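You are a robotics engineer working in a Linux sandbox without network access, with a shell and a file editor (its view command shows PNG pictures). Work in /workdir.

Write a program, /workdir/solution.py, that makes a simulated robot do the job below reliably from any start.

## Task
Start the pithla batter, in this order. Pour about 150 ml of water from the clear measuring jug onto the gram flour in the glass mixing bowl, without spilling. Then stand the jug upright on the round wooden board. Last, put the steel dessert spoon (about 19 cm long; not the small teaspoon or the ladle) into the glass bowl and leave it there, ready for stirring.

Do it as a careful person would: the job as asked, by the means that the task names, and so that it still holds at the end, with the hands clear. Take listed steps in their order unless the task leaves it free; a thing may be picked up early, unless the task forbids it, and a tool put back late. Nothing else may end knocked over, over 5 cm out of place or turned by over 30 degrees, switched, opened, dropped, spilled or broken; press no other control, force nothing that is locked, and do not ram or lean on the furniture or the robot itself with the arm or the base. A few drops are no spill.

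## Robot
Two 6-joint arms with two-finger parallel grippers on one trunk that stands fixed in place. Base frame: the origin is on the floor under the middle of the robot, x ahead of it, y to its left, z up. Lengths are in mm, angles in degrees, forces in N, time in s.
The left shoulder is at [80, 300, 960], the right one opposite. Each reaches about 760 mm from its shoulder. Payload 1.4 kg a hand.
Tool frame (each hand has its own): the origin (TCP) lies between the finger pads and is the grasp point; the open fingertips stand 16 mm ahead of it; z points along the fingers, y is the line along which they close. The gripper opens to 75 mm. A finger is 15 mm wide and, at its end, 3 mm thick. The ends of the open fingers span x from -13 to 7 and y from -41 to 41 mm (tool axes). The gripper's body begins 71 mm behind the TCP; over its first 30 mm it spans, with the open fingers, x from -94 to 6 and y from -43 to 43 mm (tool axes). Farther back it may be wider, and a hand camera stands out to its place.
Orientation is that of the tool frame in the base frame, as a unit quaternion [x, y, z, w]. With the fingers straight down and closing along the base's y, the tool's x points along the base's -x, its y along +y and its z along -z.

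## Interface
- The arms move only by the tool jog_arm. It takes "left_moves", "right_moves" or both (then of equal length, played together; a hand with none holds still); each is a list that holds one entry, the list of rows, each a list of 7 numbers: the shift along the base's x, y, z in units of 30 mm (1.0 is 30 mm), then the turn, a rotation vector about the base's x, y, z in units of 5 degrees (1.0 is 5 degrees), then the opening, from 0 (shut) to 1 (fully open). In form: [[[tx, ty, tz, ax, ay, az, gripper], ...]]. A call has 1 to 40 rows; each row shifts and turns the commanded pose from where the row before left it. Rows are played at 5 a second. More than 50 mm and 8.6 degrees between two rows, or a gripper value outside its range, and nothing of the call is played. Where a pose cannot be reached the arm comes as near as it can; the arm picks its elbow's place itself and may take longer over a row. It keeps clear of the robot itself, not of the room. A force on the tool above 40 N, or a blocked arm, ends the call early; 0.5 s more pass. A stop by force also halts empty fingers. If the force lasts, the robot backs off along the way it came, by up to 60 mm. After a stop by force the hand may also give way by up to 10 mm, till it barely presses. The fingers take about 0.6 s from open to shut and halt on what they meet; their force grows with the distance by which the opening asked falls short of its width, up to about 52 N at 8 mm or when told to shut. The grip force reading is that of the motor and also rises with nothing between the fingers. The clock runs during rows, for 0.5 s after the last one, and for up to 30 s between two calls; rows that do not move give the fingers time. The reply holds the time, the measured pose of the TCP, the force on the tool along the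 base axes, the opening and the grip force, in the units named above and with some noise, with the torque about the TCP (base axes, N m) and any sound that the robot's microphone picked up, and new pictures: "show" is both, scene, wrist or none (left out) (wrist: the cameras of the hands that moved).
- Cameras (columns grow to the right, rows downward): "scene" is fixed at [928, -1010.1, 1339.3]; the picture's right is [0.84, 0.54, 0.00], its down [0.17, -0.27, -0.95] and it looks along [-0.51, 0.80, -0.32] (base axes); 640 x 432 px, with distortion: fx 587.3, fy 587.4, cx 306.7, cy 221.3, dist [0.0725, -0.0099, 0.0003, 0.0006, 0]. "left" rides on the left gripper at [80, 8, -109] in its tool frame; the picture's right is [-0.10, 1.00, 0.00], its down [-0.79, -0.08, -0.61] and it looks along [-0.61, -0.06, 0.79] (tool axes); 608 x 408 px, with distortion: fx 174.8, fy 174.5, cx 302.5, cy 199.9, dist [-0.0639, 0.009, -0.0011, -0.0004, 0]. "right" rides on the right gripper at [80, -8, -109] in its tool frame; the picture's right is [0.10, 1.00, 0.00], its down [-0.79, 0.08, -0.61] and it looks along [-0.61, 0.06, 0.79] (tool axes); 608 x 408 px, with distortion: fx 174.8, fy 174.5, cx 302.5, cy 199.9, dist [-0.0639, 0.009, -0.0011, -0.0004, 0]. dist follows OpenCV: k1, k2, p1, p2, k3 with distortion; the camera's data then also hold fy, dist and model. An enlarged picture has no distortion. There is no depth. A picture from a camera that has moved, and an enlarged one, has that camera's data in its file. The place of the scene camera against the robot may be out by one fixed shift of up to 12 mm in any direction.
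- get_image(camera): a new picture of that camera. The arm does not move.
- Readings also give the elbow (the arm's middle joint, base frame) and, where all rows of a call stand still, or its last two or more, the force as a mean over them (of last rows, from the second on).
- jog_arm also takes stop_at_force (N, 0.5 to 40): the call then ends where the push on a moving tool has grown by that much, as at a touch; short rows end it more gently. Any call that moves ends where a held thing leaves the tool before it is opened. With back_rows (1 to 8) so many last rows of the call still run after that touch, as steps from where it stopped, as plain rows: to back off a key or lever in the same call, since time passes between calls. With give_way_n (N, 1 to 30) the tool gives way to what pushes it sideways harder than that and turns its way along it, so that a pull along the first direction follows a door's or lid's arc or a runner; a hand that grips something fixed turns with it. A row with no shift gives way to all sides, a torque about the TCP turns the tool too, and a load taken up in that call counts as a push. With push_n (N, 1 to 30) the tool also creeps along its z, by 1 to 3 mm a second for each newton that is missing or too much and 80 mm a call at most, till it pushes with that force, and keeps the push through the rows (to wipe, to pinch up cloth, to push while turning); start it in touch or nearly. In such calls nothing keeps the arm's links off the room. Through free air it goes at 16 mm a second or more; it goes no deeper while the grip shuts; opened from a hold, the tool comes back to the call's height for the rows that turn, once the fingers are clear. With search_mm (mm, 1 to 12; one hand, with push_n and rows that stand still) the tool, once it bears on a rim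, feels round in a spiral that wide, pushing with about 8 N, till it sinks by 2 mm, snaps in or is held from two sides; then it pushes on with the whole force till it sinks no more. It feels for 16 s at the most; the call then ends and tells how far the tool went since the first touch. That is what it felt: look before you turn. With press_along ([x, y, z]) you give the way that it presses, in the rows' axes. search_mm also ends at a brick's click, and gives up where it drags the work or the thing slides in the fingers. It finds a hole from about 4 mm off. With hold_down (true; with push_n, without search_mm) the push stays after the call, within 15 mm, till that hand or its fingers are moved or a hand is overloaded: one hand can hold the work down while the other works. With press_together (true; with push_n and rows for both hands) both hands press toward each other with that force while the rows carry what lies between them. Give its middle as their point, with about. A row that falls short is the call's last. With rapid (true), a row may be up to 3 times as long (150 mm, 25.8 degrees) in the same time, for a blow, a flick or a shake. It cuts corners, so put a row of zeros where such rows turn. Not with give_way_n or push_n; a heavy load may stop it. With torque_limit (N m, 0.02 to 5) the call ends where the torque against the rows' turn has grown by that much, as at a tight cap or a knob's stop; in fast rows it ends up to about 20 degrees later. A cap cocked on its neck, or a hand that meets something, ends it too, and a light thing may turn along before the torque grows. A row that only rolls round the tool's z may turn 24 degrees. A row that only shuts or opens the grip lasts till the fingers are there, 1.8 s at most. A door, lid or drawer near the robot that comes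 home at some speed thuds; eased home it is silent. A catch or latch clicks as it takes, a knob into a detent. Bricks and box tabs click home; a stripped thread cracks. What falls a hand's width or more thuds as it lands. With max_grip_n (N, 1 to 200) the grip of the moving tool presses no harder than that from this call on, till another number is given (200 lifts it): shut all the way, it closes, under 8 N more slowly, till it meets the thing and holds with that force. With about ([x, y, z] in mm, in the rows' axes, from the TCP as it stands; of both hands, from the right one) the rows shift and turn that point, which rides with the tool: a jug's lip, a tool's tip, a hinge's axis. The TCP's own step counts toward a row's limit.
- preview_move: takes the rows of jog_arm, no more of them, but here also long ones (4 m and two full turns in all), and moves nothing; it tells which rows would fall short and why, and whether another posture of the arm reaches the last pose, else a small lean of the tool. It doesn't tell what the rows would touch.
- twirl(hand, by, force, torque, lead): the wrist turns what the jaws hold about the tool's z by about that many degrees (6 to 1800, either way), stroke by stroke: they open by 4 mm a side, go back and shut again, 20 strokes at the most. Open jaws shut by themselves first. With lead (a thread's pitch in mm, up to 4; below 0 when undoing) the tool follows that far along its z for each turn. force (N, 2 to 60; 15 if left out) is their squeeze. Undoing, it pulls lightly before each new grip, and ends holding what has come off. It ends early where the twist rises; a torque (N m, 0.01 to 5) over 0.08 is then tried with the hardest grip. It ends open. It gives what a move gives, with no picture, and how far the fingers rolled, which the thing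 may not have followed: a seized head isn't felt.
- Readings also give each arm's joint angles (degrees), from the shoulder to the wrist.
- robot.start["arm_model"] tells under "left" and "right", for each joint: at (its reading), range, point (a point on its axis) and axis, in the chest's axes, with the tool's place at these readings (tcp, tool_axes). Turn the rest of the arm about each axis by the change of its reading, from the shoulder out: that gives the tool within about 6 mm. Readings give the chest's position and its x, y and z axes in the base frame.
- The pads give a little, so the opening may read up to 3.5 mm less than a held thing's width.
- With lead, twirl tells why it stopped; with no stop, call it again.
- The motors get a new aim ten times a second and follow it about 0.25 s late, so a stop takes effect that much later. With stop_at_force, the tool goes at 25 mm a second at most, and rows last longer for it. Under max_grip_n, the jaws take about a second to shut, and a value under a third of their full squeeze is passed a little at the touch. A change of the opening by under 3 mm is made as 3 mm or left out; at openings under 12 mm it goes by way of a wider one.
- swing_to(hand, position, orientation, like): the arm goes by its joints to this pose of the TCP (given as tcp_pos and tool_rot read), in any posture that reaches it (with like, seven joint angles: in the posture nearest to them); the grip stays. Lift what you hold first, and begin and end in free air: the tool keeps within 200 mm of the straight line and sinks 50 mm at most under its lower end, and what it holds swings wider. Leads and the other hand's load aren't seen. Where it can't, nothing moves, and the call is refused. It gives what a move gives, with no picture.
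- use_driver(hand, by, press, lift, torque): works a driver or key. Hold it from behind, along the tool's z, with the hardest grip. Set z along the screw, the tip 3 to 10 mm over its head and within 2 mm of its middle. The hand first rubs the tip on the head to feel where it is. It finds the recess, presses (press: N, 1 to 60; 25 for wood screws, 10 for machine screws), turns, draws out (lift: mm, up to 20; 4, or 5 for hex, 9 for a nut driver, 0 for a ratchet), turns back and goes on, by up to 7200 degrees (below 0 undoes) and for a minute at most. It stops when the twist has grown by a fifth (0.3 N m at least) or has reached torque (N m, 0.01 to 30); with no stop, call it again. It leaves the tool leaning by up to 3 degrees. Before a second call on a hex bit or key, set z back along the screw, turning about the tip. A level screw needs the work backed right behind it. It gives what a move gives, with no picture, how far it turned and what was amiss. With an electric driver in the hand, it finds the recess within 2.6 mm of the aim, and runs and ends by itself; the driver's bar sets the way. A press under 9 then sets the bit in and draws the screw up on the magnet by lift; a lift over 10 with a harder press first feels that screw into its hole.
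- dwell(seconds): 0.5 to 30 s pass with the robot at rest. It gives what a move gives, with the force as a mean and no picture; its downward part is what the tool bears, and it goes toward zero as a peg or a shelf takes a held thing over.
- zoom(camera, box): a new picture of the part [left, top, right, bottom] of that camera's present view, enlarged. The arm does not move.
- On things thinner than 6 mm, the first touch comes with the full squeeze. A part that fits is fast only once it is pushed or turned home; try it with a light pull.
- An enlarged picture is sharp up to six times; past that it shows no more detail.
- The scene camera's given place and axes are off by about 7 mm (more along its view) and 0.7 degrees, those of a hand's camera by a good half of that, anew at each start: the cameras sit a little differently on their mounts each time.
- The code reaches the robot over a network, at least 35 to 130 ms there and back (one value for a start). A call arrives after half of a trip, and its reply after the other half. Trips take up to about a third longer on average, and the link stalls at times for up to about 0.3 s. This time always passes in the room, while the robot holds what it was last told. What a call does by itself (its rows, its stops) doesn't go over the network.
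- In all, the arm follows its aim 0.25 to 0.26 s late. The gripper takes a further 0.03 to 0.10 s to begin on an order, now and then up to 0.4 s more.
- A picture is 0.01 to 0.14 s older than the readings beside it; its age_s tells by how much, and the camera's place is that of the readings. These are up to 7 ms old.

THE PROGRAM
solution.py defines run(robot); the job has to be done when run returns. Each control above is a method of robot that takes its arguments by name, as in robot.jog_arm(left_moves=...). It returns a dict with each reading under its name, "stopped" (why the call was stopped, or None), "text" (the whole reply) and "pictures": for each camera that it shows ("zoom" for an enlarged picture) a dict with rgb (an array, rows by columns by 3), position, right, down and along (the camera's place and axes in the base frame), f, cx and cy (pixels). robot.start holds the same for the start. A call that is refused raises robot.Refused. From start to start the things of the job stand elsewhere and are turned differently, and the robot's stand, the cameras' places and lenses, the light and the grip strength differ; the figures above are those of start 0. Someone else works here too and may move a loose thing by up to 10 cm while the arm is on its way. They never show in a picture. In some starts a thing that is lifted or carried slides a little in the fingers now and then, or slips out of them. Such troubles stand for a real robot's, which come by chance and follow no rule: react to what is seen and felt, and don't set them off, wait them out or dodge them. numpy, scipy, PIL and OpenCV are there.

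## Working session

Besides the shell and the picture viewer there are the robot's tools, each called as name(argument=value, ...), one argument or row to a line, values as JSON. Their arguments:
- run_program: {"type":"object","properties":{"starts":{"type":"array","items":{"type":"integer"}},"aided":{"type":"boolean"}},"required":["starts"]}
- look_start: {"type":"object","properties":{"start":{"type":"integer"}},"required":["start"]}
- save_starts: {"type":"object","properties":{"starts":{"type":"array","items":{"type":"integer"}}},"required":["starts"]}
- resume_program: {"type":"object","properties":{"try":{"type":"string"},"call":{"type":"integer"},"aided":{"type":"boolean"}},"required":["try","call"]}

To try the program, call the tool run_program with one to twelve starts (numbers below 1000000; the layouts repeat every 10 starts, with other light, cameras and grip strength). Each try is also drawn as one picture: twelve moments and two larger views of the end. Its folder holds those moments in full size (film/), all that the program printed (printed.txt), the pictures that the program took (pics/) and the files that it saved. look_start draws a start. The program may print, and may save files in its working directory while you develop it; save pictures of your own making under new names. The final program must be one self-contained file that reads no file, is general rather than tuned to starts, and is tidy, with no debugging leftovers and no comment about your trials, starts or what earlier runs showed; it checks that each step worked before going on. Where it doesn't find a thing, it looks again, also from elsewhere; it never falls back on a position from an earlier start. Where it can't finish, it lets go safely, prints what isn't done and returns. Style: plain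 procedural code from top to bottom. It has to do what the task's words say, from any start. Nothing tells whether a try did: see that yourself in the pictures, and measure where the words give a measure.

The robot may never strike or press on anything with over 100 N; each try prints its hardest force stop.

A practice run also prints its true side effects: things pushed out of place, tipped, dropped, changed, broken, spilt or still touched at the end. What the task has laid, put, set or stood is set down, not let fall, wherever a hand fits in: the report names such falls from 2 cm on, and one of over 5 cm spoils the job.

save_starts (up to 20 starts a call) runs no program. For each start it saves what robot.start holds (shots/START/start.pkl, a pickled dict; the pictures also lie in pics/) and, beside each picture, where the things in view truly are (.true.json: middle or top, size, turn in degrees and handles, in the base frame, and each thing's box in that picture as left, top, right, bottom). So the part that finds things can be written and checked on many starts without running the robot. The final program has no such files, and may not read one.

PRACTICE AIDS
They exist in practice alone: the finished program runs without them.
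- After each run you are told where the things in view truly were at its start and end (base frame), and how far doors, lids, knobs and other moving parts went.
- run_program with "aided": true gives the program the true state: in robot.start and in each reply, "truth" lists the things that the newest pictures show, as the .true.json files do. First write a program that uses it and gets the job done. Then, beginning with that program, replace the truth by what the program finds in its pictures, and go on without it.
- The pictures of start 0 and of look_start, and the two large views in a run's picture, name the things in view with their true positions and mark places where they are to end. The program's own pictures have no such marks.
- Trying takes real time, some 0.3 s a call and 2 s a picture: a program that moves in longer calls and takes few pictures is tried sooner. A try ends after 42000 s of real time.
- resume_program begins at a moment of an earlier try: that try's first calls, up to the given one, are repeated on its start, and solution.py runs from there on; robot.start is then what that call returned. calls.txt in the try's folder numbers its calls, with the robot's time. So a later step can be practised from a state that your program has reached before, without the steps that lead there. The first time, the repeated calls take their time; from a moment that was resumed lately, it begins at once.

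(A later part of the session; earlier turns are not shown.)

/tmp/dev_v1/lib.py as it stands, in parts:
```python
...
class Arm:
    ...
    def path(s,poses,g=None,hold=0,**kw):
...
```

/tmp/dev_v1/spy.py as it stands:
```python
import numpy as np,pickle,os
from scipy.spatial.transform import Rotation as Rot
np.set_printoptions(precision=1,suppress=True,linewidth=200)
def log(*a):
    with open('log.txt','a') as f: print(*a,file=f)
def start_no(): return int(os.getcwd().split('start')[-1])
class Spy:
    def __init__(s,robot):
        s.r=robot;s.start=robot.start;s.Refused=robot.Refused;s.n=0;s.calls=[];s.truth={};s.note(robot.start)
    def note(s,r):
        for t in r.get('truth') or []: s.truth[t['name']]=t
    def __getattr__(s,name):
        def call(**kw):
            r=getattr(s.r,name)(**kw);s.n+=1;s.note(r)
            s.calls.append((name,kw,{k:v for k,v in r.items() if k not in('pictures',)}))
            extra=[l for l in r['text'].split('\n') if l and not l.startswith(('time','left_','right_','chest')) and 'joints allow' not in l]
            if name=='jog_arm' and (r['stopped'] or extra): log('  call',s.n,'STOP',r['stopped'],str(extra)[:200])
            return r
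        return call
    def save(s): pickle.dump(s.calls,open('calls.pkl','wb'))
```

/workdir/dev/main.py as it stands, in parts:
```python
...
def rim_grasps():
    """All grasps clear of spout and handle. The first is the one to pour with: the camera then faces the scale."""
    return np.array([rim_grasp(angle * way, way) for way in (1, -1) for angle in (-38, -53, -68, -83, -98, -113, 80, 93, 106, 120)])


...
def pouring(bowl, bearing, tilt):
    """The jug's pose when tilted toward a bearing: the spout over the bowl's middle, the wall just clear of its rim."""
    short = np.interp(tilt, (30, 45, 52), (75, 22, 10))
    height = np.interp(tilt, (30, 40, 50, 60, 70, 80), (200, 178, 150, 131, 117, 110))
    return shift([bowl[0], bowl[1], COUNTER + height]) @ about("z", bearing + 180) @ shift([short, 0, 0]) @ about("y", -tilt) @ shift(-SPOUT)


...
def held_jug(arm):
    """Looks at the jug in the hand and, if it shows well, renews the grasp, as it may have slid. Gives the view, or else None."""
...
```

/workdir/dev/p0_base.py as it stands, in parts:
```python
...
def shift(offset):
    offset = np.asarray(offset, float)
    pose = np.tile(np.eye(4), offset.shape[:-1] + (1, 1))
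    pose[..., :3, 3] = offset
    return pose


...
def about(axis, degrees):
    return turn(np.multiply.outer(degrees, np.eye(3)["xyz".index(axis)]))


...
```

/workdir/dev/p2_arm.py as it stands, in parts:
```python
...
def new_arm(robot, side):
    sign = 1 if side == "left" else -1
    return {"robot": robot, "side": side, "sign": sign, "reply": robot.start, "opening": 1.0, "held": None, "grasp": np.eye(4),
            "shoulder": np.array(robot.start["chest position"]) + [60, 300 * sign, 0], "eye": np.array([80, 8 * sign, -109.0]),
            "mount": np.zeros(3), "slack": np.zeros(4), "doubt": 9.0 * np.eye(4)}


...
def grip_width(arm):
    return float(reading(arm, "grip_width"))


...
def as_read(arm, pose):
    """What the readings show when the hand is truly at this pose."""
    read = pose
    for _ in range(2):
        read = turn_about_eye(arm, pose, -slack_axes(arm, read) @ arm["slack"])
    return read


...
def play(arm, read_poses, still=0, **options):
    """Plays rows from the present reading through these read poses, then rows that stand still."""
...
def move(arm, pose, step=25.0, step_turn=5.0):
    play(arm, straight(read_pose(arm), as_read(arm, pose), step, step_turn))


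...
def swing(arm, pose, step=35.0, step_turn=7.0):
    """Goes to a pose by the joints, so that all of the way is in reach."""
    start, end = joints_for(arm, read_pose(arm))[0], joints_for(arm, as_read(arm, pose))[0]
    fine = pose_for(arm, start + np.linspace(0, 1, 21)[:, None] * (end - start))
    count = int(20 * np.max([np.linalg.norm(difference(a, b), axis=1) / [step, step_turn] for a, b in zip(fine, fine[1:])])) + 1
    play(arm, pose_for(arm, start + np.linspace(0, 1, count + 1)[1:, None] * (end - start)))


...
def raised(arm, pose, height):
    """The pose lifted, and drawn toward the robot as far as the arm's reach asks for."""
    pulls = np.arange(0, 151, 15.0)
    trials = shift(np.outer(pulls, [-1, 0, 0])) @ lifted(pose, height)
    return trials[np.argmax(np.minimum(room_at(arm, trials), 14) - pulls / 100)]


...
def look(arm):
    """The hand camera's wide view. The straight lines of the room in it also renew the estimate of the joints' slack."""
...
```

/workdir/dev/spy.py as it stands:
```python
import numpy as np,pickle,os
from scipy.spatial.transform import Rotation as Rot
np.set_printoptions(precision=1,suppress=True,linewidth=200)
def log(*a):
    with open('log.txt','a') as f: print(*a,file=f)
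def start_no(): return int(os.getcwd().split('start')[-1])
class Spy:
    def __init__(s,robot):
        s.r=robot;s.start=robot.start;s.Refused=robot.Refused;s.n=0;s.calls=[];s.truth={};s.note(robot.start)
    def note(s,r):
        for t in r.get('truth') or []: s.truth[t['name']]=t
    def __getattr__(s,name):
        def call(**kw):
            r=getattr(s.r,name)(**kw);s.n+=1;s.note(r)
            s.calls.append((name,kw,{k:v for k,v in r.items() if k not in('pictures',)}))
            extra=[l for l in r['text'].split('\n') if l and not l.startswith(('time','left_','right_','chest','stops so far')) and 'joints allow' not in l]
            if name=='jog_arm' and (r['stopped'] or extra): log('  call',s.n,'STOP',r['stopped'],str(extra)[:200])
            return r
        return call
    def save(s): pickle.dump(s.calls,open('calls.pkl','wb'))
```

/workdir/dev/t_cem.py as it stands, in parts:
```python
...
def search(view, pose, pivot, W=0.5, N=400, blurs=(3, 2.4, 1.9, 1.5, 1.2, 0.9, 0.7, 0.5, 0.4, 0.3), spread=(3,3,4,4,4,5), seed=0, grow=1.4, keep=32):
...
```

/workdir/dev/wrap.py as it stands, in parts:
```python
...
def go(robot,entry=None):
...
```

```bash
cd /workdir/dev; cat p5_spoon.py p6_run.py; cat sol_wrap.py wrap.py; cat slides.py
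```

```text
# The spoon. It is pinched across its handle, with the fingertips on the counter.

def hand_points():
    """Points on the part-open fingers, and points on the gripper's body and the camera, in the hand's frame."""
    fingers = [[x, side * (19 + 0.0045 * depth ** 2), 16 - depth] for depth in np.linspace(0, 70, 6)
               for x in np.linspace(7, -8 - 0.9 * depth, 4) for side in (-1, 0, 1)]
    body = itertools.product(np.linspace(6, -94, 6), np.linspace(-43, 43, 5), (-71, -101))
    camera = itertools.product((30, 62, 98), (-26, 0, 26), (-95, -127))
    return np.array(fingers), np.array([*body, *camera])


def clearance(poses, bowl):
    """How far the hand at each pose keeps from the bowl, and its body and camera from the counter."""
    fingers, body = hand_points()
    points = carry_points(poses, np.concatenate([fingers, body]))
    out, height = flat_distance(points, bowl), points[..., 2] - COUNTER
    wall = zip((45, 58, 64, 68, 72, 75, 78, 80, 86, 92), (5, 20, 30, 40, 50, 60, 70, 80, 80, 80))
    from_wall = np.min([np.hypot(out - radius, height - level) for radius, level in wall], 0)
    return np.minimum(from_wall.min(-1), height[..., len(fingers):].min(-1) - 7)


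def crowding(gap):
    return (np.maximum(22 - gap, 0) / 8) ** 2 + 20 * (gap < 8)


def spoon_grasps():
    """Pinches along the handle, with the fingers pitched toward the scoop or away from it. Where the handle arches up from
    the counter they may also lean sideways. Also gives which of them are sure enough to carry the spoon by."""
    ways = np.array(list(itertools.product((-52, -66, -82, -110, -140), (0, 180), (45, 50, *range(55, 126, 10)), range(-36, 37, 12))), float)
    along, bearing, pitch, lean = ways[np.abs(ways[:, 3]) <= np.interp(ways[:, 0], (-110, -82, -66), (0, 12, 36))].T
    arch = np.interp(along, (-82, -52), (11, 15)) * np.tan(np.radians(lean))
    height = 16 * np.sin(np.radians(pitch)) + 8 * np.abs(np.cos(np.radians(pitch)))
    grasps = shift(np.stack([along, arch, 0 * arch], 1)) @ about("x", lean) @ shift(np.outer(height, UP)) @ pointing(bearing, pitch)
    return grasps, (along > -100) & (np.abs(lean) < 15) & (np.abs(pitch - 85) < 35)


def laying(arm, grasp, bowl):
    """The best way to lay the held spoon in the bowl: its pose over the bowl, its pose with the scoop on the flour, and the cost."""
    ways = np.array(list(itertools.product(range(0, 360, 15), (33, 42), (0, -15, 15, -30, 30), (0, -25))), float)
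    bearing, slope, roll, flatter = ways.T
    scoops = shift([bowl[0], bowl[1], COUNTER + 17]) @ about("z", bearing) @ shift([16, 0, 0])
    rests = scoops @ about("y", slope) @ about("x", roll)
    overs = shift(105 * UP) @ scoops @ about("y", slope + flatter) @ about("x", roll)
    costs = crowding(clearance(rests @ grasp, bowl)) + strain(room_at(arm, rests @ grasp)) + strain(room_at(arm, overs @ grasp) + 4)
    costs += (roll / 30) ** 2 + (slope - 33) / 30
    return overs[costs.argmin()], rests[costs.argmin()], costs.min()


def plan_spoon(arms, spoon, bowl):
    """The arm and the grasp to take the spoon with, and whether it can be carried so, or has to be drawn to a better place."""
    grasps, sure = spoon_grasps()
    poses, drawing = spoon @ grasps, 10.0
    gap = np.min([clearance(lifted(poses, height), bowl) for height in (0, 12, 25, 40, 55, 70, 85)], 0)
    low, halfway, high = (np.array([room_at(arm, lifted(poses, height)) for arm in arms]) for height in (0, 55, 110))
    costs = strain(np.minimum(low, halfway + 2)) + np.minimum(strain(high + 4), 3)
    costs += crowding(gap) + np.where(sure, 12, 5) * np.abs(grasps[:, 2, 1])
    onward = np.full(costs.shape, drawing)
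    for which, k in zip(*np.unravel_index(np.where(sure, costs, np.inf).argsort(None)[:40], costs.shape)):
        onward[which, k] = min(laying(arms[which], grasps[k], bowl)[2], drawing)
    which, k = np.unravel_index((costs + onward).argmin(), costs.shape)
    if costs[which, k] >= 20:
        raise RuntimeError("no hand can get at the spoon")
    return which, grasps[k], onward[which, k] < drawing


def see_spoon(arm, expected):
    """The pose of the spoon on the counter, from close by."""
    wide = look(arm)
    view = enlarge(arm, wide, around(expected @ shift([-63, 0, 0]), 110, 15))
    spoon, match = fit_spoon(view, expected, (12, 12, 3, 0.3, 0.3, 4), (8, 6, 4, 3, 2, 1.5, 1, 0.7))
    if match < 0.5 or flat_distance(place_of(spoon), place_of(expected)) > 18:
        raise RuntimeError("the spoon was not where it was expected")
    return spoon


def pinch_spoon(arm, watcher, things, spoon, grasp):
    arm["opening"] = 0.45 - 0.25 * abs(grasp[2, 1])
    swing(arm, raised(arm, spoon @ grasp, 120))
    if has_moved(watcher, things, "bowl"):
        raise RuntimeError("the bowl was moved")
    lower_finger = 14 * abs(grasp[2, 1])
    for above in (lifted(grasp, 45), shift(12 * UP) @ lifted(grasp, lower_finger)):
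        spoon = see_spoon(arm, spoon)
        move(arm, lifted(spoon @ above, 10), 12)
        settle(arm, spoon @ above, 3, 1.5, 35)
    if not touch_down(arm, 30, 9):
        raise RuntimeError("the fingers did not find the counter")
    play(arm, [shift(6 * UP) @ read_pose(arm)])
    if not 0.7 < grip(arm, 0.0) < 15:
        raise RuntimeError("the fingers did not close on the spoon's handle")
    arm.update(held="spoon", grasp=grasp, stand=spoon)


def draw_spoon(arm, bowl):
    """Slides the pinched spoon over the counter, away from the bowl if it is near that or else toward the robot, and lets go."""
    pinched = arm["stand"] @ arm["grasp"]
    way = place_of(pinched) - bowl if flat_distance(place_of(pinched), bowl) < 190 else arm["shoulder"] - place_of(pinched)
    arm["stand"] = shift(60 * heading(azimuth(way))) @ arm["stand"]
    move(arm, lifted(pinched, 20), 6)
    move(arm, lifted(arm["stand"] @ arm["grasp"], 8), 8)
    touch_down(arm, 30, 6)
    arm["held"] = None
    grip(arm, 0.32)


def lay_spoon(arm, watcher, things):
    move(arm, lifted(arm["stand"] @ arm["grasp"], 45), 8)
    move(arm, raised(arm, arm["stand"] @ arm["grasp"], 125), 15)
    for _ in range(3):
        over, rest, _ = laying(arm, arm["grasp"], things["bowl"])
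        swing(arm, over @ arm["grasp"], 20, 5)
        look(arm)
        settle(arm, over @ arm["grasp"], 6, 2.5)
        if not has_moved(watcher, things, "bowl"):
            break
    move(arm, shift(26 * UP) @ rest @ arm["grasp"], 8, 2.5)
    settle(arm, shift(16 * UP) @ rest @ arm["grasp"], 4, 2, 35)
    touch_down(arm, 30, 9)
    arm["held"] = None
    grip(arm, 0.4)
    move(arm, hand_pose(arm) @ shift([0, 0, -25]), 6)
    move(arm, shift(40 * UP) @ hand_pose(arm), 10)


def spoon_is_in(arms, bowl):
    """Looks steeply down into the bowl for the spoon, with the nearer hand and if need be with the other."""
    for arm in sorted(arms, key=lambda each: flat_distance(each["shoulder"], bowl)):
        above = shift(bowl) @ about("z", azimuth(bowl - arm["shoulder"])) @ shift([0, 0, 205]) @ pointing(0, 58)
        trials = shift(np.outer(np.arange(45, 400, 15.0), -heading(azimuth(bowl - arm["shoulder"])))) @ above
        swing(arm, trials[np.argmax(room_at(arm, trials) > 12)])
        match = handle_on_rim(enlarge(arm, look(arm), around(shift(bowl), 115, 100)), bowl)
        go_home(arm)
        if match > 0.33:
            return True
    return False


def handle_spoon(arms, things):
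    """Takes the spoon up once: to lay it in the bowl, or to draw it to a better place. Gives whether it was in there already."""
    things["bowl"] = place_of(find(arms[::-1], "bowl", {}, things.get("bowl")))
    spoon = spot(arms[1], "spoon", (540, 180), 220, 580, {})
    if spoon is None or flat_distance(place_of(spoon), things["bowl"]) < BOWL_RADIUS:
        if spoon_is_in(arms, things["bowl"]):
            return True
        spoon = find(arms[::-1], "spoon", {})
    which, grasp, sure = plan_spoon(arms, spoon, things["bowl"])
    arm, watcher = arms[which], arms[1 - which]
    pinch_spoon(arm, watcher, things, spoon, grasp)
    if sure:
        lay_spoon(arm, watcher, things)
    else:
        draw_spoon(arm, things["bowl"])
    go_home(arm)
    return False


# The job.

def let_go(arm):
    """Puts what the hand holds down where it last stood or was to stand, and takes the hand home."""
    bend_elbow(arm)
    if arm["held"]:
        move(arm, raised(arm, hand_pose(arm), max(COUNTER + ALOFT - in_hand(arm)[2, 3], 0)), 14, 3.5)
        swing(arm, raised(arm, arm["stand"] @ arm["grasp"], ALOFT), 14, 3.5)
        move(arm, shift(30 * UP) @ arm["stand"] @ arm["grasp"], 10, 2.5)
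        if not touch_down(arm, 70, 15):
            raise RuntimeError(f"the {arm['held']} met nothing to rest on")
        arm["held"] = None
    grip(arm, 0.45)
    go_home(arm)


def keep_trying(arms, step, tries, mishaps):
    """Repeats a step until it gives that it is done. After a mishap the hands let go, and the step looks at everything anew."""
    for _ in range(tries):
        try:
            for arm in arms:
                if np.linalg.norm(difference(hand_pose(arm), home(arm))[0]) > 60:
                    let_go(arm)
            if step():
                return True
        except (RuntimeError, ValueError, arms[0]["robot"].Refused) as mishap:
            print(f"Mishap: {mishap}.")
            mishaps -= 1
            if not mishaps:
                break
    return False


def run(robot):
    arms, things, water = [new_arm(robot, "right"), new_arm(robot, "left")], {}, {"poured": 0.0}
    for arm in arms:
        keep_trying(arms, lambda: check_mount(arm), 2, 2)
    if not keep_trying(arms, lambda: handle_jug(arms, things, water), 14, 6):
        print(f"Not done: {water['poured']:.0f} ml are poured; the jug was not seen on the board, and the spoon is not in the bowl.")
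    elif not keep_trying(arms, lambda: handle_spoon(arms, things), 10, 7):
        print("Not done: the spoon was not seen in the bowl.")
    else:
        print(f"Done: {water['poured']:.0f} ml are poured, the jug stands on the board and the spoon is in the bowl.")
    keep_trying(arms, lambda: True, 3, 3)
import sys; sys.path.insert(0,'/workdir/dev')
import wrap
def run(robot): wrap.go(robot)
"""development wrapper: logs selected functions of main against the truth"""
import sys,importlib.util,os,shutil,traceback
import numpy as np
from spy import *
def go(robot,entry=None):
    shutil.copy('/workdir/dev/main.py','main_used.py')
    import main as M
    R=Spy(robot);last={}
    NAMES={'jug':'measuring jug','bowl':'glass mixing bowl','board':'round rolling board','spoon':'spoon'}
    def now(): return '%3d %5.1f'%(R.n,next((c[2]['time'] for c in R.calls[::-1] if 'time' in c[2]),0))
    def tp(name):
        t=R.truth.get(NAMES[name])
        if not t: return None
        p=M.shift([*t['centre'][:2],850])@M.about('z',t['yaw'])
        return p@M.shift([{'jug':-13.5,'spoon':63}.get(name,0),0,0])
    def vs(name,p):
        t=tp(name);s='(%.0f,%.0f,%.0f)%.0f'%(*p[:3,3],M.azimuth(p[:3,0]))
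        return s if t is None else s+' d(%.0f,%.0f)%.0f'%(*(p-t)[:2,3],(M.azimuth(p[:3,0])-M.azimuth(t[:3,0])+180)%360-180 if name in('jug','spoon') else 0)
    def hook(name,after=None,before=None):
        if not hasattr(M,name): return
        f=getattr(M,name)
        def safe(h,*a,**k):
            try: h(*a,**k)
            except Exception: log('HOOKERR',name,traceback.format_exc()[-300:])
        def g(*a,**k):
            if before: safe(before,*a,**k)
            r=f(*a,**k)
            if after: safe(after,r,*a,**k)
            return r
        setattr(M,name,g)
    sc=[]
    for n in ('board_in','bowl_in','jug_in','spoon_in'): hook(n,lambda r,*a:sc.append('%.2f'%r[1]))
    hook('turned_jug',lambda r,v,p,t:len(t)>50 and sc.append('lead%.2f'%r[1]))
    hook('spot',lambda r,arm,name,*a:log(now(),'spot',arm['side'][0],name,' '.join(sc),None if r is None else vs(name,r)),lambda *a:sc.clear())
    hook('follow_jug',lambda r,*a:last.setdefault('m',[]).append(r[1]))
    hook('see_jug',lambda r,*a:log(now(),'see_jug %.2f'%max(last['m']),vs('jug',r)),lambda *a:last.update(m=[]))
    def held(r,arm):
        t=R.truth.get(NAMES['jug']);G=arm['grasp'];j=M.in_hand(arm)
        log(now(),'held %.2f tilt %.1f'%(max(last['m']),M.tilt_of(j)),'(%s)'%t['tilt'] if t else '','read %.1f w%.1f'%(M.read_tilt(arm),M.grip_width(arm)),'G r%.0f a%.0f z%.0f'%(np.hypot(*G[:2,3]),M.azimuth(G[:3,3]),G[2,3]),'az%.0f p%.0f'%(M.azimuth(G[:3,2]),-np.degrees(np.arcsin(G[2,2]))),'tip',M.carry_points(j,M.SPOUT).round(),('dc %s'%(M.carry_points(j,[13.5,0,72])-t['centre']).round()) if t else '')
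    hook('held_jug',held,lambda *a:last.update(m=[]))
    hook('water_in',lambda r,*a:log('   water',np.round(r)))
    hook('measure_water',lambda r,*a:log(now(),'WATER %.0f'%r))
    hook('creep',lambda r,arm,aim,goal:log(now(),'creep goal %.2f read %.2f tilt %.1f w%.1f'%(goal,M.read_tilt(arm),M.tilt_of(M.in_hand(arm)),M.grip_width(arm))))
    hook('tip_jug',lambda r,arm,w,th,b,left,missing,before:log(now(),'TIPPED left %.0f missing %.0f'%(left,missing),before and '%.2f'%before['tilt'],'->',r and '%.2f'%r['tilt'],'b%.0f'%b,r and r['hold']))
    hook('pick_jug',None,lambda arm,j,g:log(now(),'PICK',arm['side'],'a%.0f'%M.azimuth(g[:3,3]),'az %.0f'%M.azimuth((j@g)[:3,2]),'room %.0f'%M.room_at(arm,j@g)))
    hook('set_jug_down',None,lambda arm:log(now(),'SET',arm['side'],arm['stand'][:3,3].round(),'%.0f'%M.azimuth(arm['stand'][:3,0])))
    hook('grip',lambda r,arm,o:o==0 and log(now(),'grip %.1f'%r))
    hook('touch_down',lambda r,arm,*a:log(now(),'touch',r,'from %.0f to %.0f'%(last['z'],M.hand_pose(arm)[2,3]),'thing z %.0f'%M.in_hand(arm)[2,3] if arm['held'] else '',M.reading(arm,'ft_force'),'w%.1f'%M.grip_width(arm)),lambda arm,*a:last.update(z=M.hand_pose(arm)[2,3]))
    hook('see_spoon',lambda r,arm,*a:log(now(),'see_spoon %.2f'%max(last['fs']),vs('spoon',r)),lambda *a:last.update(fs=[]))
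    hook('pinch_spoon',None,lambda arm,w,th,s,g:log(now(),'PICK spoon',arm['side'],'a%.0f lean%.0f'%(g[0,3],np.degrees(np.arcsin(g[2,1]))),g[:3,2].round(2).tolist(),'room %.0f'%M.room_at(arm,s@g),'clear %.0f'%min(M.clearance(M.lifted((s@g)[None],h),th['bowl'])[0] for h in range(0,90,10))))
    hook('draw_spoon',lambda r,*a:log(now(),'DREW',{k:v for k,v in R.truth.get('spoon',{}).items() if k in('centre','tilt','yaw')}))
    hook('laying',lambda r,*a:last.update(lay=r))
    hook('lay_spoon',lambda r,*a:log(now(),'LAID bearing %.0f cost %.1f'%(M.azimuth(last['lay'][1][:3,0]),last['lay'][2]),{k:v for k,v in R.truth.get('spoon',{}).items() if k in('centre','tilt','yaw')}))
    hook('fit_spoon',lambda r,*a:last.setdefault('fs',[]).append(r[1]))
    hook('handle_on_rim',lambda r,*a:log(now(),'SPOON_IS_IN %.2f'%r))
    def settled(r,arm,pose,*a):
        o,w=M.difference(M.hand_pose(arm),pose)
        if np.linalg.norm(o)>8 or np.linalg.norm(w)>2.5: log('   unsettled',o,w)
    hook('settle',settled)
    M.print=lambda *a:(log(now(),'PRINT',*a),print(*a))
    seen={}
    note=R.note
    def note2(r):
        note(r)
        for n in ('bowl','board','spoon','jug'):
            t=R.truth.get(NAMES[n])
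            if t:
                if n in seen and np.linalg.norm(np.subtract(seen[n],t['centre']))>8 and not any(isinstance(a,dict) and a['held']==n for a in last.get('arms',[])) and abs(t['centre'][2]-seen[n][2])<3: log(now(),'MOVED',n,seen[n],t['centre'])
                seen[n]=t['centre']
    R.note=note2
    hook('check_mount',lambda r,arm:log(now(),'mount',arm['side'],r,arm['mount']))
    hook('new_arm',lambda r,*a:last.setdefault('arms',[]).append(r))
    try: (entry or M.run)(R)
    except BaseException: log('CRASH',traceback.format_exc());raise
    finally: R.save()
import sys,pickle,glob,numpy as np
for run in sorted(sum((glob.glob('/workdir/runs/'+a) for a in sys.argv[1:]),[])):
    C=pickle.load(open(run+'/calls.pkl','rb'));w={};t0={};out='';op={'left':1,'right':1}
    for i,(n,k,r) in enumerate(C,1):
        if n!='jog_arm': continue
        for s in('left','right'):
            if s+'_moves' not in k: continue
            rows=np.array(k[s+'_moves'][0]);g=r[s+'_grip_width']
            if rows[-1,6]==0 and op[s]>0: t0[s]=r['time'];w[s]=g;out+=' |%s%.1f'%('J' if r[s+'_tcp_pos'][2]>930 else 'S',g)
            elif rows[-1,6]==0 and w[s]-g>0.18:
                out+=' %.1f@%.0fs(%d,%.0f°)'%(g,r['time']-t0[s],len(rows),np.linalg.norm(rows[:,3:6].sum(0))*5);w[s]=g
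            if rows[-1,6]>0 and op[s]==0: out+=' [%.0fs]'%(r['time']-t0[s])
            op[s]=rows[-1,6]
    print(run[-11:],out)
```

```bash
cd /workdir/dev; python slides.py '021*' '017*' '013*' | cut -c1-420; cat x_near.py | head -40
```

```text
/013_start1  |J6.6 5.6@2s(6,1°) 4.9@45s(11,29°) 4.3@62s(12,34°) [121s] |J7.4 6.6@13s(25,72°) [34s]
/013_start2  |J7.4 7.2@2s(6,1°) 6.7@13s(30,104°) 6.5@25s(2,1°) [37s] |J7.9 0.0@6s(7,4°) [7s] |J8.9 7.2@5s(7,6°) 7.0@8s(4,0°) 6.7@54s(21,38°) 5.5@84s(1,0°) 4.8@110s(1,1°) [133s] |S7.2 7.0@23s(1,0°) [27s]
/013_start4  |J7.2 6.5@2s(6,0°) [34s] |J6.8 5.7@2s(5,1°) 5.3@12s(4,0°) 4.6@20s(21,65°) [131s] |S10.6 10.3@2s(5,2°) [24s] |S5.3 [26s]
/013_start5  |J8.0 7.0@2s(6,0°) 6.6@11s(16,55°) [33s] |J7.0 6.6@2s(6,0°) 6.3@88s(13,38°) [125s] |J7.0 6.6@2s(6,0°) [36s] |S5.2 [25s]
/013_start6  |J6.5 [31s] |J7.1 6.8@35s(1,0°) [125s] |S7.8 7.5@2s(7,1°) [30s]
017_start30  |J7.2 7.0@14s(35,121°) [34s] |J6.0 3.4@2s(5,1°) 3.1@2s(1,0°) 0.0@5s(7,8°) [7s] |J6.7 6.5@28s(5,10°) [38s] |J6.7 5.8@19s(20,65°) 5.5@72s(1,0°) 5.0@91s(19,63°) 4.6@105s(18,61°) [170s] |S8.4 0.0@4s(7,2°) [6s] |S8.2 [25s]
017_start31  |J7.1 6.9@24s(4,5°) 6.7@74s(1,1°) [124s] |J7.4 7.1@30s(1,0°) [34s] |S6.3 [26s]
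017_start32  |J6.4 6.2@2s(6,1°) [41s] |J6.1 5.9@9s(1,0°) 5.0@25s(4,4°) 4.5@29s(2,4°) 4.2@31s(1,2°) 3.4@70s(18,43°) 2.9@73s(4,6°) 2.7@74s(3,5°) [137s] |J7.4 7.2@2s(6,1°) 7.0@22s(6,11°) [89s] |S5.9 [35s]
017_start33  |J6.7 [34s] |J5.8 [119s] |J6.7 [32s] |S5.8 5.6@2s(6,0°) 1.4@20s(1,0°) [24s]
017_start34  |J6.8 [32s] |J7.2 6.8@10s(4,0°) 6.4@23s(7,12°) 6.0@57s(21,67°) 5.2@72s(23,68°) 3.6@105s(20,66°) 3.2@116s(7,23°) [137s] |J7.2 0.0@6s(7,5°) [7s]
017_start35  |J8.0 6.8@2s(6,0°) 6.5@5s(7,3°) 5.7@10s(17,56°) [29s] |J6.8 6.1@2s(6,0°) 4.9@20s(6,12°) 4.6@68s(4,7°) [123s] |J6.8 6.5@2s(5,1°) 0.0@6s(7,5°) [7s] |J7.6 6.8@22s(7,2°) [37s] |S5.3 1.9@19s(1,0°) [25s]
017_start36  |J6.8 6.6@2s(6,1°) 6.3@11s(21,72°) 6.1@20s(7,3°) [33s] |J7.1 6.6@21s(16,48°) 5.4@53s(11,28°) 4.8@57s(16,48°) 4.4@136s(18,50°) [145s]
017_start39  |J7.1 3.4@3s(1,0°) 3.1@6s(8,13°) [32s] |J7.1 6.9@2s(6,0°) 6.1@21s(27,77°) 5.9@42s(1,0°) 5.0@56s(27,78°) 4.6@124s(5,9°) 4.4@126s(4,7°) 3.8@155s(27,79°) [192s] |S5.7 0.0@4s(8,2°) [5s] |S6.1 [30s]
017_start58  |J7.0 5.8@2s(6,0°) [50s] |J7.3 5.8@2s(6,0°) 5.5@45s(1,0°) [49s] |J7.3 5.8@2s(6,0°) [124s] |S3.4 1.9@1s(3,3°) [8s] |S6.1 [26s]
021_start40  |J7.8 7.4@2s(6,0°) 7.0@18s(2,1°) 6.6@19s(1,1°) [36s] |J6.6 5.5@20s(23,36°) 4.7@54s(23,36°) 3.9@158s(7,23°) [174s] |S5.9 [29s]
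021_start41  |J7.6 6.8@2s(6,0°) 6.6@5s(8,3°) 6.4@8s(4,0°) 6.2@21s(5,9°) 6.0@78s(1,0°) [121s] |J6.4 [32s] |S7.0 6.8@18s(1,0°) [26s]
021_start42  |J7.0 6.6@2s(6,0°) 6.2@14s(8,29°) [34s] |J7.0 6.2@22s(18,43°) 5.9@23s(5,10°) 5.1@70s(18,45°) 4.7@102s(28,65°) [116s] |J7.0 0.0@20s(19,44°) [21s]
021_start43  |J6.3 3.6@2s(5,0°) [35s] |J6.9 6.7@2s(6,0°) 5.7@23s(6,10°) 5.5@25s(4,5°) 5.0@56s(13,35°) 4.3@99s(11,29°) 3.8@116s(13,34°) 3.6@143s(11,29°) 3.4@148s(4,0°) [180s] |J7.1 6.9@21s(26,78°) 5.7@25s(5,9°) 5.3@48s(11,30°) 4.8@54s(25,76°) [88s] |J6.9 6.7@3s(1,0°) 6.2@17s(6,20°) [34s]
021_start44  |J7.0 6.3@7s(3,5°) [33s] |J7.4 7.0@5s(7,7°) 5.9@20s(5,9°) 5.2@49s(11,25°) 4.4@91s(11,24°) 4.1@108s(17,55°) 3.7@115s(3,5°) 3.3@123s(1,0°) 3.0@137s(17,54°) 2.6@158s(7,11°) [173s] |S5.5 0.0@4s(7,2°) [6s]
021_start45  |J7.1 5.7@2s(6,0°) [31s] |J6.7 5.9@2s(5,0°) 5.7@26s(1,0°) 5.0@55s(13,39°) 4.4@68s(12,36°) 3.4@140s(12,36°) [176s] |J7.3 7.1@8s(3,6°) [37s] |S5.2 [28s]
021_start46  |J7.0 6.7@2s(5,1°) [28s] |J6.4 6.2@11s(7,13°) [26s] |J7.3 7.0@3s(1,0°) 6.7@69s(14,45°) 6.4@136s(11,29°) [173s] |S5.6 [24s]
021_start49  |J6.3 [34s] |J6.3 5.9@11s(4,0°) [125s] |S5.5 [23s]
021_start58  |J7.3 6.1@2s(6,0°) 5.8@22s(23,66°) [134s] |S7.2 [26s]
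"""experiment: put the spoon somewhere awkward, then do the spoon's part"""
import numpy as np
from spy import *
def entry(robot):
    import main as M
    from main import shift,about,heading,azimuth,place_of,flat_distance,UP
    arms=[M.new_arm(robot,'right'),M.new_arm(robot,'left')];things={};n=start_no()
    for arm in arms: M.keep_trying(arms,lambda:M.check_mount(arm),2)
    def setup():
        things['bowl']=b=place_of(M.find(arms[::-1],'bowl',{}));sp=M.find(arms[::-1],'spoon',{});mid=sp@shift([-63,0,0])
        kind=n//10%3;out=[]
        G,sure=M.spoon_grasps()
        if kind==2: T=[shift([90,20,0])@sp]
        else:
            az=azimuth(place_of(mid)-b);yaw=azimuth(sp[:3,0]);T=[]
            for da in ((0,-20,20) if kind else (20,0,-20)):
                tang=min([az+da+90,az+da-90],key=lambda a:abs((a-yaw+180)%360-180));dy=np.clip((tang-yaw+180)%360-180,-45,45)
                for d in range(100,200,3):
                    t=shift(b*[1,1,0]+d*heading(az+da)+sp[2,3]*UP)@about('z',yaw+dy)@shift([63,0,0])
                    if flat_distance(M.carry_points(t,M.spoon_outline(None)[:,0]),b).min()>(104 if kind else 112): T.append(t);break
        for t in T:
            ok=[]
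            for w,arm in enumerate(arms):
                c=0
                for s in (sp,t):
                    P=s@G;gap=np.min([M.clearance(M.lifted(P,h),b) for h in (0,12,25,40,55,70,85)],0)
                    c=c+M.strain(M.room_at(arm,P))+M.strain(M.room_at(arm,M.lifted(P,55))+4)+M.crowding(gap)
                ok.append(c+3*abs(G[:,2,1]))
            ok=np.array(ok)
            if ok.min()<16: break
        else: log('no setup',ok.min());return True
        w,k=np.unravel_index(ok.argmin(),ok.shape);arm=arms[w];log('SETUP kind',kind,'to',place_of(t@shift([-63,0,0])),azimuth(t[:3,0]))
        M.pinch_spoon(arm,arms[1-w],things,sp,G[k])
        M.move(arm,M.lifted(arm['stand']@G[k],20),6);arm['stand']=t
        M.move(arm,M.lifted(t@G[k],8),8,3);M.settle(arm,M.lifted(t@G[k],8),4,2,30);M.touch_down(arm,30,6);arm['held']=None;M.grip(arm,0.32);M.go_home(arm)
        return True
    M.keep_trying(arms,setup,3);M.look(arms[1]);log('SETUP DONE',{k:v for k,v in robot.truth['spoon'].items() if k in('centre','tilt','yaw')},robot.truth['glass mixing bowl']['centre'])
    M.print('RESULT',M.keep_trying(arms,lambda:M.handle_spoon(arms,things),6))
```

```bash
cd /workdir/dev
cat > x_slide.py <<'E'
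"""experiment: which of my own motions make the jug slide"""
import numpy as np
from spy import *
def entry(robot):
    import main as M
    from main import shift,about
    arm=M.new_arm(robot,'right');arm.update(opening=0.0,held='jug',grasp=M.rim_grasps()[0],stand=shift([472,-110,850])@about('z',-88))
    M.look(arm);M.held_jug(arm);bowl=np.array([451,89,850.])
    aim=lambda t:M.pouring(bowl,135,t)@arm['grasp']
    up=lambda:M.raised(arm,arm['stand']@arm['grasp'],M.ALOFT)
    def say(tag): log(tag,'t%.0f w%.2f'%(arm['reply']['time'],M.grip_width(arm)),'force',arm['reply']['right_gripper_force'])
    for what in open('/workdir/dev/xvar.txt').read().split():
        if what=='rest': M.play(arm,[],still=80);say(what)
        elif what=='shift':
            for k in range(3):
                M.move(arm,shift([0,-120,0])@up(),14);M.move(arm,up(),14);say(what)
        else:
            s={'slow':0.4,'fast':1}[what]
            M.swing(arm,aim(35),14*s,3.5*s);say(what+' in')
            M.play(arm,[M.as_read(arm,aim(t)) for t in np.linspace(35,47,int(7/s))[1:]]);say(what+' tilt')
            M.play(arm,[],still=15);say(what+' hold')
            M.play(arm,[M.as_read(arm,aim(t)) for t in np.linspace(47,35,int(7/s))[1:]]);say(what+' back')
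            M.swing(arm,up(),14*s,3.5*s);say(what+' out')
            M.held_jug(arm)
E
echo "rest shift slow slow fast fast" > xvar.txt
cat > ../solution.py <<'E'
import sys; sys.path.insert(0,'/workdir/dev')
import wrap, x_slide
def run(robot): wrap.go(robot, x_slide.entry)
E
sed -n 95,99p ../runs/021_start44/calls.txt | cut -c1-150
```

```text
95 97.8 s jog_arm
96 98.5 s jog_arm
97 98.7 s zoom
98 100.0 s jog_arm
99 100.3 s zoom
```

resume_program(
  try="021_start44",
  call=97,
  aided=true,
)

```text
start 44: the program ran to its end; ended at 231 s after 43 calls; force stops 0; side effects: water jug is still touched; something was spilt; picture: runs/022_start44/film.png
truly, at the start (base frame, mm): measuring jug middle [436.0, -158.0, 922.0], turned -175.0 degrees; glass mixing bowl middle [455.0, 92.0, 890.0], turned 152.0 degrees; round rolling board middle [461.0, -502.0, 861.0], turned -175.0 degrees; spoon middle [407.0, 274.0, 859.0], turned -1.0 degrees; big burner knob middle [606.0, -440.0, 906.0], turned to 0.0 degrees (shut 0.0, open 170.0); spice box lid middle [695.0, 380.0, 857.0], turned -90.0 degrees; pot cupboard drawer middle [620.0, -140.0, 726.0], slid to 0.0 (shut 0.0, open 575.0); ladle middle [650.0, -30.0, 894.0], turned -86.0 degrees; kitchen scale tare button middle [632.0, 571.0, 869.0], slid to -0.0 (shut 0.0, open 2.0); chopped onion bowl middle [750.0, 170.0, 868.0], turned -90.0 degrees; top brown cabinet drawer middle [621.0, 600.0, 728.0], slid to 0.0 (shut 0.0, open 575.0); chopped green chilli bowl middle [745.0, 75.0, 868.0], turned -90.0 degrees; big burner pan support middle [795.0, -440.0, 964.0], turned -90.0 degrees; steel kadai pan middle [795.0, -440.0, 1036.0], turned -65.0 degrees
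truly, at the end (base frame, mm): measuring jug middle [461.0, -147.0, 1024.0], turned -91.0 degrees; glass mixing bowl middle [455.0, 92.0, 890.0], turned 152.0 degrees; round rolling board middle [461.0, -502.0, 861.0], turned -175.0 degrees; spoon middle [407.0, 274.0, 859.0], turned -1.0 degrees; ladle middle [650.0, -30.0, 894.0], turned -86.0 degrees; big burner knob middle [606.0, -440.0, 906.0], turned to 0.0 degrees (shut 0.0, open 170.0); pot cupboard drawer middle [620.0, -140.0, 726.0], slid to 0.0 (shut 0.0, open 575.0); chopped coriander bowl middle [755.0, -20.0, 868.0], turned -90.0 degrees
truly, parts that move: big burner knob turns from 0 (shut) to 170 (open) degrees: 0 at the start, 0 to 0 on the way, 0 at the end; pot cupboard drawer slides from 0 (shut) to 575 (open) mm: 0 at the start, 0 to 0 on the way, 0 at the end; kitchen scale tare button slides from 0 (shut) to 2 (open) mm: -0 at the start, -0 to -0 on the way, -0 at the end; top brown cabinet drawer slides from 0 (shut) to 575 (open) mm: 0 at the start, 0 to 0 on the way, 0 at the end
```

```bash
cd /workdir; cut -c1-170 runs/022_start44/log.txt; cat runs/022_start44/printed.txt | tail -5
```

```text
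  3 100.4 held 0.57 tilt 1.0 (2) read 3.4 w7.0 G r59 a-32 z126 az48 p42 tip [ 463.  -30. 1084.] dc [5. 9. 1.]
rest t118 w7.00 force 50.9
shift t123 w7.00 force 50.9
shift t128 w5.90 force 51.5
shift t133 w5.20 force 51.5
slow in t142 w4.80 force 51.4
slow tilt t146 w4.80 force 51.1
slow hold t150 w4.80 force 51.6
slow back t154 w4.80 force 50.7
slow out t163 w4.40 force 51.3
 20 164.0 held 0.68 tilt 9.4 (10) read 2.1 w4.4 G r60 a-32 z134 az55 p49 tip [ 489.  -44. 1099.] dc [ 6.  9. -2.]
slow in t175 w3.30 force 50.9
slow tilt t178 w3.30 force 51.0
slow hold t182 w3.30 force 50.9
slow back t186 w3.30 force 50.7
slow out t196 w3.00 force 50.9
 29 196.4 held 0.71 tilt 6.1 (6) read 8.0 w3.0 G r61 a-31 z144 az60 p50 tip [ 482.  -46. 1082.] dc [ 5.  9. -1.]
fast in t201 w3.00 force 50.8
fast tilt t203 w3.00 force 51.3
fast hold t207 w3.00 force 51.0
fast back t209 w3.00 force 50.5
fast out t213 w2.60 force 51.1
 36 213.3 held 0.71 tilt 5.8 (5) read 9.0 w2.6 G r62 a-32 z152 az63 p45 tip [ 480.  -51. 1084.] dc [ 3.  9. -2.]
fast in t218 w2.20 force 50.6
fast tilt t220 w2.20 force 50.3
fast hold t224 w2.20 force 51.4
fast back t226 w2.20 force 51.2
fast out t230 w2.20 force 50.9
 43 230.3 held 0.67 tilt 5.7 (6) read 4.8 w2.2 G r62 a-34 z156 az62 p43 tip [ 471.  -48. 1087.] dc [ 5.  9. -2.]
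```

```bash
cd /workdir/dev; cat stages.py; python stages.py 021 | cut -c1-200
```

```text
import re,glob,sys,numpy as np
sys.path.insert(0,'/workdir/dev')
import main as M
for run in sorted(sum((glob.glob('/workdir/runs/'+a+'_start*') for a in sys.argv[1:]),[])):
    L=open(run+'/log.txt').read().split('\n');out=[];bs=[];tip=None
    for l in L:
        m=re.search(r'held [\d.]+ tilt ([\d.]+) \((\d+)\) read ([\d.]+) w([\d.]+)',l)
        if m and float(m[1])>40: bs.append(float(m[1])-float(m[3]))
        m=re.search(r'TIPPED left (\d+) missing (\d+) (\S+) -> (\S+)',l)
        if m and m[4]!='None': tip=(int(m[1]),int(m[2]),m[3],float(m[4]),bs,re.findall(r'[\d.]+',l)[-1]);bs=[]
        if 'PICK' in l: bs=[]
        m=re.search(r'WATER (\d+)',l)
        if m and tip:
            left=int(m[1]);vis=tip[3]+max(tip[4]);pred=np.interp(vis,M.KEPT_TILT[::-1],M.KEPT[::-1])
            print(run[-11:],'left %d missing %d'%tip[:2],'->',left,'| vision says %.0f err %+.0f'%(pred,left-pred),'| mean %+.0f'%(left-np.interp(tip[3]+np.mean(tip[4]),M.KEPT_TILT[::-1],M.KEPT[::-1])),'| diff err %+.0f'%(left-(tip[0]-24.5*(tip[3]-float(tip[2])))) if tip[2]!='None' else '',np.round(tip[4],1),'w',tip[5]);tip=None
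021_start40 left 318 missing 150 -> 204 | vision says 204 err +0 | mean -8  [5.3 5.9 6.2] w 5.5
021_start40 left 204 missing 36 -> 180 | vision says 195 err -15 | mean -19  [7.1 7.2 7.4] w 4.7
021_start40 left 180 missing 12 -> 152 | vision says 166 err -14 | mean -14 | diff err -18 [8.4] w 4.7
021_start41 left 433 missing 150 -> 333 | vision says 320 err +13 | mean +6  [2.5 2.8 3.1] w 6.2
021_start41 left 333 missing 50 -> 288 | vision says 287 err +1 | mean +1 | diff err -4 [2.9] w 6.2
021_start42 left 428 missing 150 -> 329 | vision says 316 err +13 | mean +2  [3.5 2.7 2.7] w 5.9
021_start43 left 323 missing 150 -> 210 | vision says 209 err +1 | mean -6  [2.6 2.4 3. ] w 5.5
021_start43 left 210 missing 38 -> 191 | vision says 195 err -4 | mean -6  [4.2 4.5 4.4] w 4.9
021_start43 left 191 missing 19 -> 193 | vision says 183 err +10 | mean -5  [8.4 7.3 7.5] w 3.8
021_start43 left 198 missing 25 -> 172 | vision says 184 err -12 | mean -14  [3.9 3.8 3.7] w 5.7
021_start44 left 418 missing 150 -> 311 | vision says 299 err +12 | mean +9  [5.2 5.3 5. ] w 5.9
021_start44 left 311 missing 43 -> 293 | vision says 294 err -1 | mean -12  [7.2 6.6 6.3] w 5.2
021_start44 left 293 missing 25 -> 272 | vision says 289 err -17 | mean -24  [8.2 8.9 8.7] w 3.3
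021_start45 left 428 missing 150 -> 336 | vision says 313 err +23 | mean +22  [3.3 3.2 3.3] w 5.7
021_start45 left 336 missing 58 -> 316 | vision says 310 err +6 | mean -7  [6.5 5.6 5.7] w 4.4
021_start45 left 316 missing 38 -> 272 | vision says 275 err -3 | mean -3 | diff err +2 [6.2] w 4.4
021_start46 left 354 missing 150 -> 255 | vision says 242 err +13 | mean +10  [1.8 1.6 1.7] w 7.
021_start46 left 255 missing 51 -> 236 | vision says 236 err +0 | mean -7 | diff err -31 [2.2 2.  2.6] w 6.7
021_start46 left 236 missing 31 -> 204 | vision says 198 err +6 | mean +6 | diff err +2 [3.] w 6.7
021_start49 left 421 missing 150 -> 308 | vision says 303 err +5 | mean -6  [0.  0.3 0.9] w 5.9
021_start49 left 308 missing 36 -> 273 | vision says 282 err -9 | mean -9 | diff err -0 [0.4] w 5.9
021_start58 left 440 missing 150 -> 358 | vision says 332 err +26 | mean +19  [1.7 1.3 1.1] w 5.8
021_start58 left 358 missing 68 -> 291 | vision says 280 err +11 | mean +11 | diff err -0 [1.3] w 5.7
```

```bash
cd /workdir/dev; python stages.py 013 017 021 | python -c "
import sys,re,numpy as np
a=[];b=[]
for l in sys.stdin:
    m=re.search(r'left (\d+) missing (\d+) -> (\d+) \| vision says (\d+) err (\S+) \| mean (\S+)',l)
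    if m: (a if m[2]=='150' else b).append([l[:11]]+[int(x) for x in m.groups()])
for n,x in(('first',a),('later',b)):
    v=np.array([r[1:] for r in x]);print(n,len(v),'max: %.1f+-%.1f'%(v[:,4].mean(),v[:,4].std()),'mean: %.1f+-%.1f'%(v[:,5].mean(),v[:,5].std()));print(sorted(zip(v[:,0].tolist(),v[:,4].tolist(),v[:,5].tolist())))
    print('fit on left',np.polyfit(v[:,3],v[:,5],1))
"; grep -n "KEPT" p0_base.py; ls ../runs/017_start34/main_used.py && grep -n "^KEPT" ../runs/01[37]_start{4,34}/main_used.py 2>/dev/null
```

```text
first 22 max: 10.9+-9.8 mean: 5.4+-8.8
[(303, 0, 0), (311, 20, 16), (313, 6, 3), (318, 0, -8), (323, 1, -6), (325, 10, 4), (328, -4, -10), (353, 23, 22), (354, 13, 10), (368, 0, -1), (368, 8, 6), (373, 37, 10), (393, 6, 5), (408, 12, 8), (418, 12, 9), (421, 5, -6), (423, 11, 6), (428, 13, 2), (428, 23, 22), (430, 4, 2), (433, 13, 6), (440, 26, 19)]
fit on left [  0.0613819  -10.48603172]
later 32 max: -2.1+-10.9 mean: -6.0+-12.7
[(179, -4, -7), (180, -14, -14), (190, 2, -5), (191, 10, -5), (198, -12, -14), (201, -3, -3), (201, 25, 25), (204, -15, -19), (210, -4, -6), (215, -15, -29), (215, -11, -18), (226, 1, -9), (236, 6, 6), (248, -8, -8), (248, -6, -6), (255, 0, -7), (267, -24, -36), (273, -6, -6), (283, -1, -1), (286, -13, -19), (293, -17, -24), (306, 10, 10), (308, -9, -9), (311, -1, -12), (313, -4, -4), (316, -3, -3), (321, -3, -5), (333, 1, 1), (336, 6, -7), (341, 11, 11), (358, 11, 11), (430, 23, 21)]
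fit on left [  0.02861146 -12.61912576]
14:KEPT = (82, 146, 256, 363, 483, 595, 800)  # the millilitres that stay in the jug at these tilts
15:KEPT_TILT = (70.4, 66.5, 61.3, 56.5, 51.4, 46.4, 36.0)
../runs/017_start34/main_used.py
../runs/013_start4/main_used.py:14:KEPT = (82, 146, 256, 363, 483, 595, 800)  # the millilitres that stay in the jug at these tilts
../runs/013_start4/main_used.py:15:KEPT_TILT = (70.4, 66.5, 61.3, 56.5, 51.4, 46.4, 36.0)
../runs/017_start34/main_used.py:14:KEPT = (82, 146, 256, 363, 483, 595, 800)  # the millilitres that stay in the jug at these tilts
../runs/017_start34/main_used.py:15:KEPT_TILT = (70.4, 66.5, 61.3, 56.5, 51.4, 46.4, 36.0)
```

```bash
cd /workdir/runs; for r in 021_start43 017_start39; do grep -m1 -A7 "PICK" $r/log.txt | cut -c1-150; done; grep -A6 "PICK" 017_start30/log.txt | sed -n 9,16p | cut -c1-150; grep -n "spoon\|SPOON\|PRINT" 021_start43/log.txt | cut -c1-170
```

```text
 16  18.5 PICK right a-38 az 66 room 32
 19  24.2 see_jug 0.59 (443,30,852)14 d(-2,9)0
 23  27.8 see_jug 0.72 (443,28,854)14 d(-2,7)-0
 27  34.0 grip 6.3
 30  36.5 held 0.66 tilt 1.1 (1) read 3.1 w3.6 G r56 a-38 z140 az61 p42 tip [369.  28. 997.] dc [-2.  5.  3.]
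 32  38.0 spot l board 0.91 0.84 (489,-238,854)0 d(5,8)0
 34  39.3 spot l bowl 0.74 0.73 (483,274,856)-0 d(2,3)0
 45  52.8 spot l board 0.69 0.69 0.54 0.70 (489,-242,851)0 d(5,4)0
 16  17.2 PICK right a-113 az 63 room 37
 19  22.5 see_jug 0.62 (452,-64,851)88 d(8,8)1
 24  26.6 see_jug 0.62 (450,-71,853)88 d(6,1)1
 27  31.7 grip 7.1
 30  34.2 held 0.65 tilt 1.1 (1) read 5.4 w3.4 G r57 a-107 z139 az-10 p43 tip [ 426. -131.  998.] dc [ 8. -1.  5.]
 37  45.6 held 0.63 tilt 1.9 (2) read 5.1 w3.1 G r57 a-105 z139 az-7 p43 tip [ 386. -109. 1088.] dc [ 7. -4.  3.]
 41  47.4 spot l board 0.51 0.55 0.28 0.21 0.15 0.16 (525,-324,850)0 d(7,-7)0
 43  48.9 spot l bowl 0.71 0.75 (457,175,857)-0 d(1,6)0
 70  78.8 PICK right a-38 az 14 room 48
 73  81.7 see_jug 0.55 (484,-291,855)-35 d(1,9)1
 76  84.4 see_jug 0.66 (483,-292,855)-36 d(0,8)0
 83  92.5 grip 6.0
 86  94.8 held 0.68 tilt 2.5 (2) read 2.9 w3.1 G r57 a-37 z140 az60 p41 tip [ 428. -239.  999.] dc [-1.  8.  4.]
  call 87 STOP stopped in row 4 (right hand): the held thing left the tool; the commanded pose is now the measured one ['stopped in row 4 (right hand)
 87  97.6 PRINT Trying again, because the jug slipped out of the fingers.
--
149:409 454.4 spot l spoon 0.76 0.79 (443,564,851)128 d(7,5)-2
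150:409 454.4 PICK spoon left a-52 lean12 [0.09, -0.21, -0.97] room 32 clear 40
152:414 460.2 see_spoon 0.92 (443,559,851)129 d(7,1)-1
153:415 460.2 MOVED spoon [476.0, 510.0, 859.0] [470.0, 460.0, 859.0]
154:416 462.5 MOVED spoon [470.0, 460.0, 859.0] [466.0, 412.0, 859.0]
155:418 464.4 PRINT Mishap: the spoon was not where it was expected.
157:427 473.0 spot l spoon 0.36 0.25 0.32 0.31 0.39 0.48 None
158:430 476.9 SPOON_IS_IN 0.17
159:434 483.5 SPOON_IS_IN 0.54
160:435 487.5 PRINT Done: 150 ml are poured, the jug stands on the board and the spoon is in the bowl.
```

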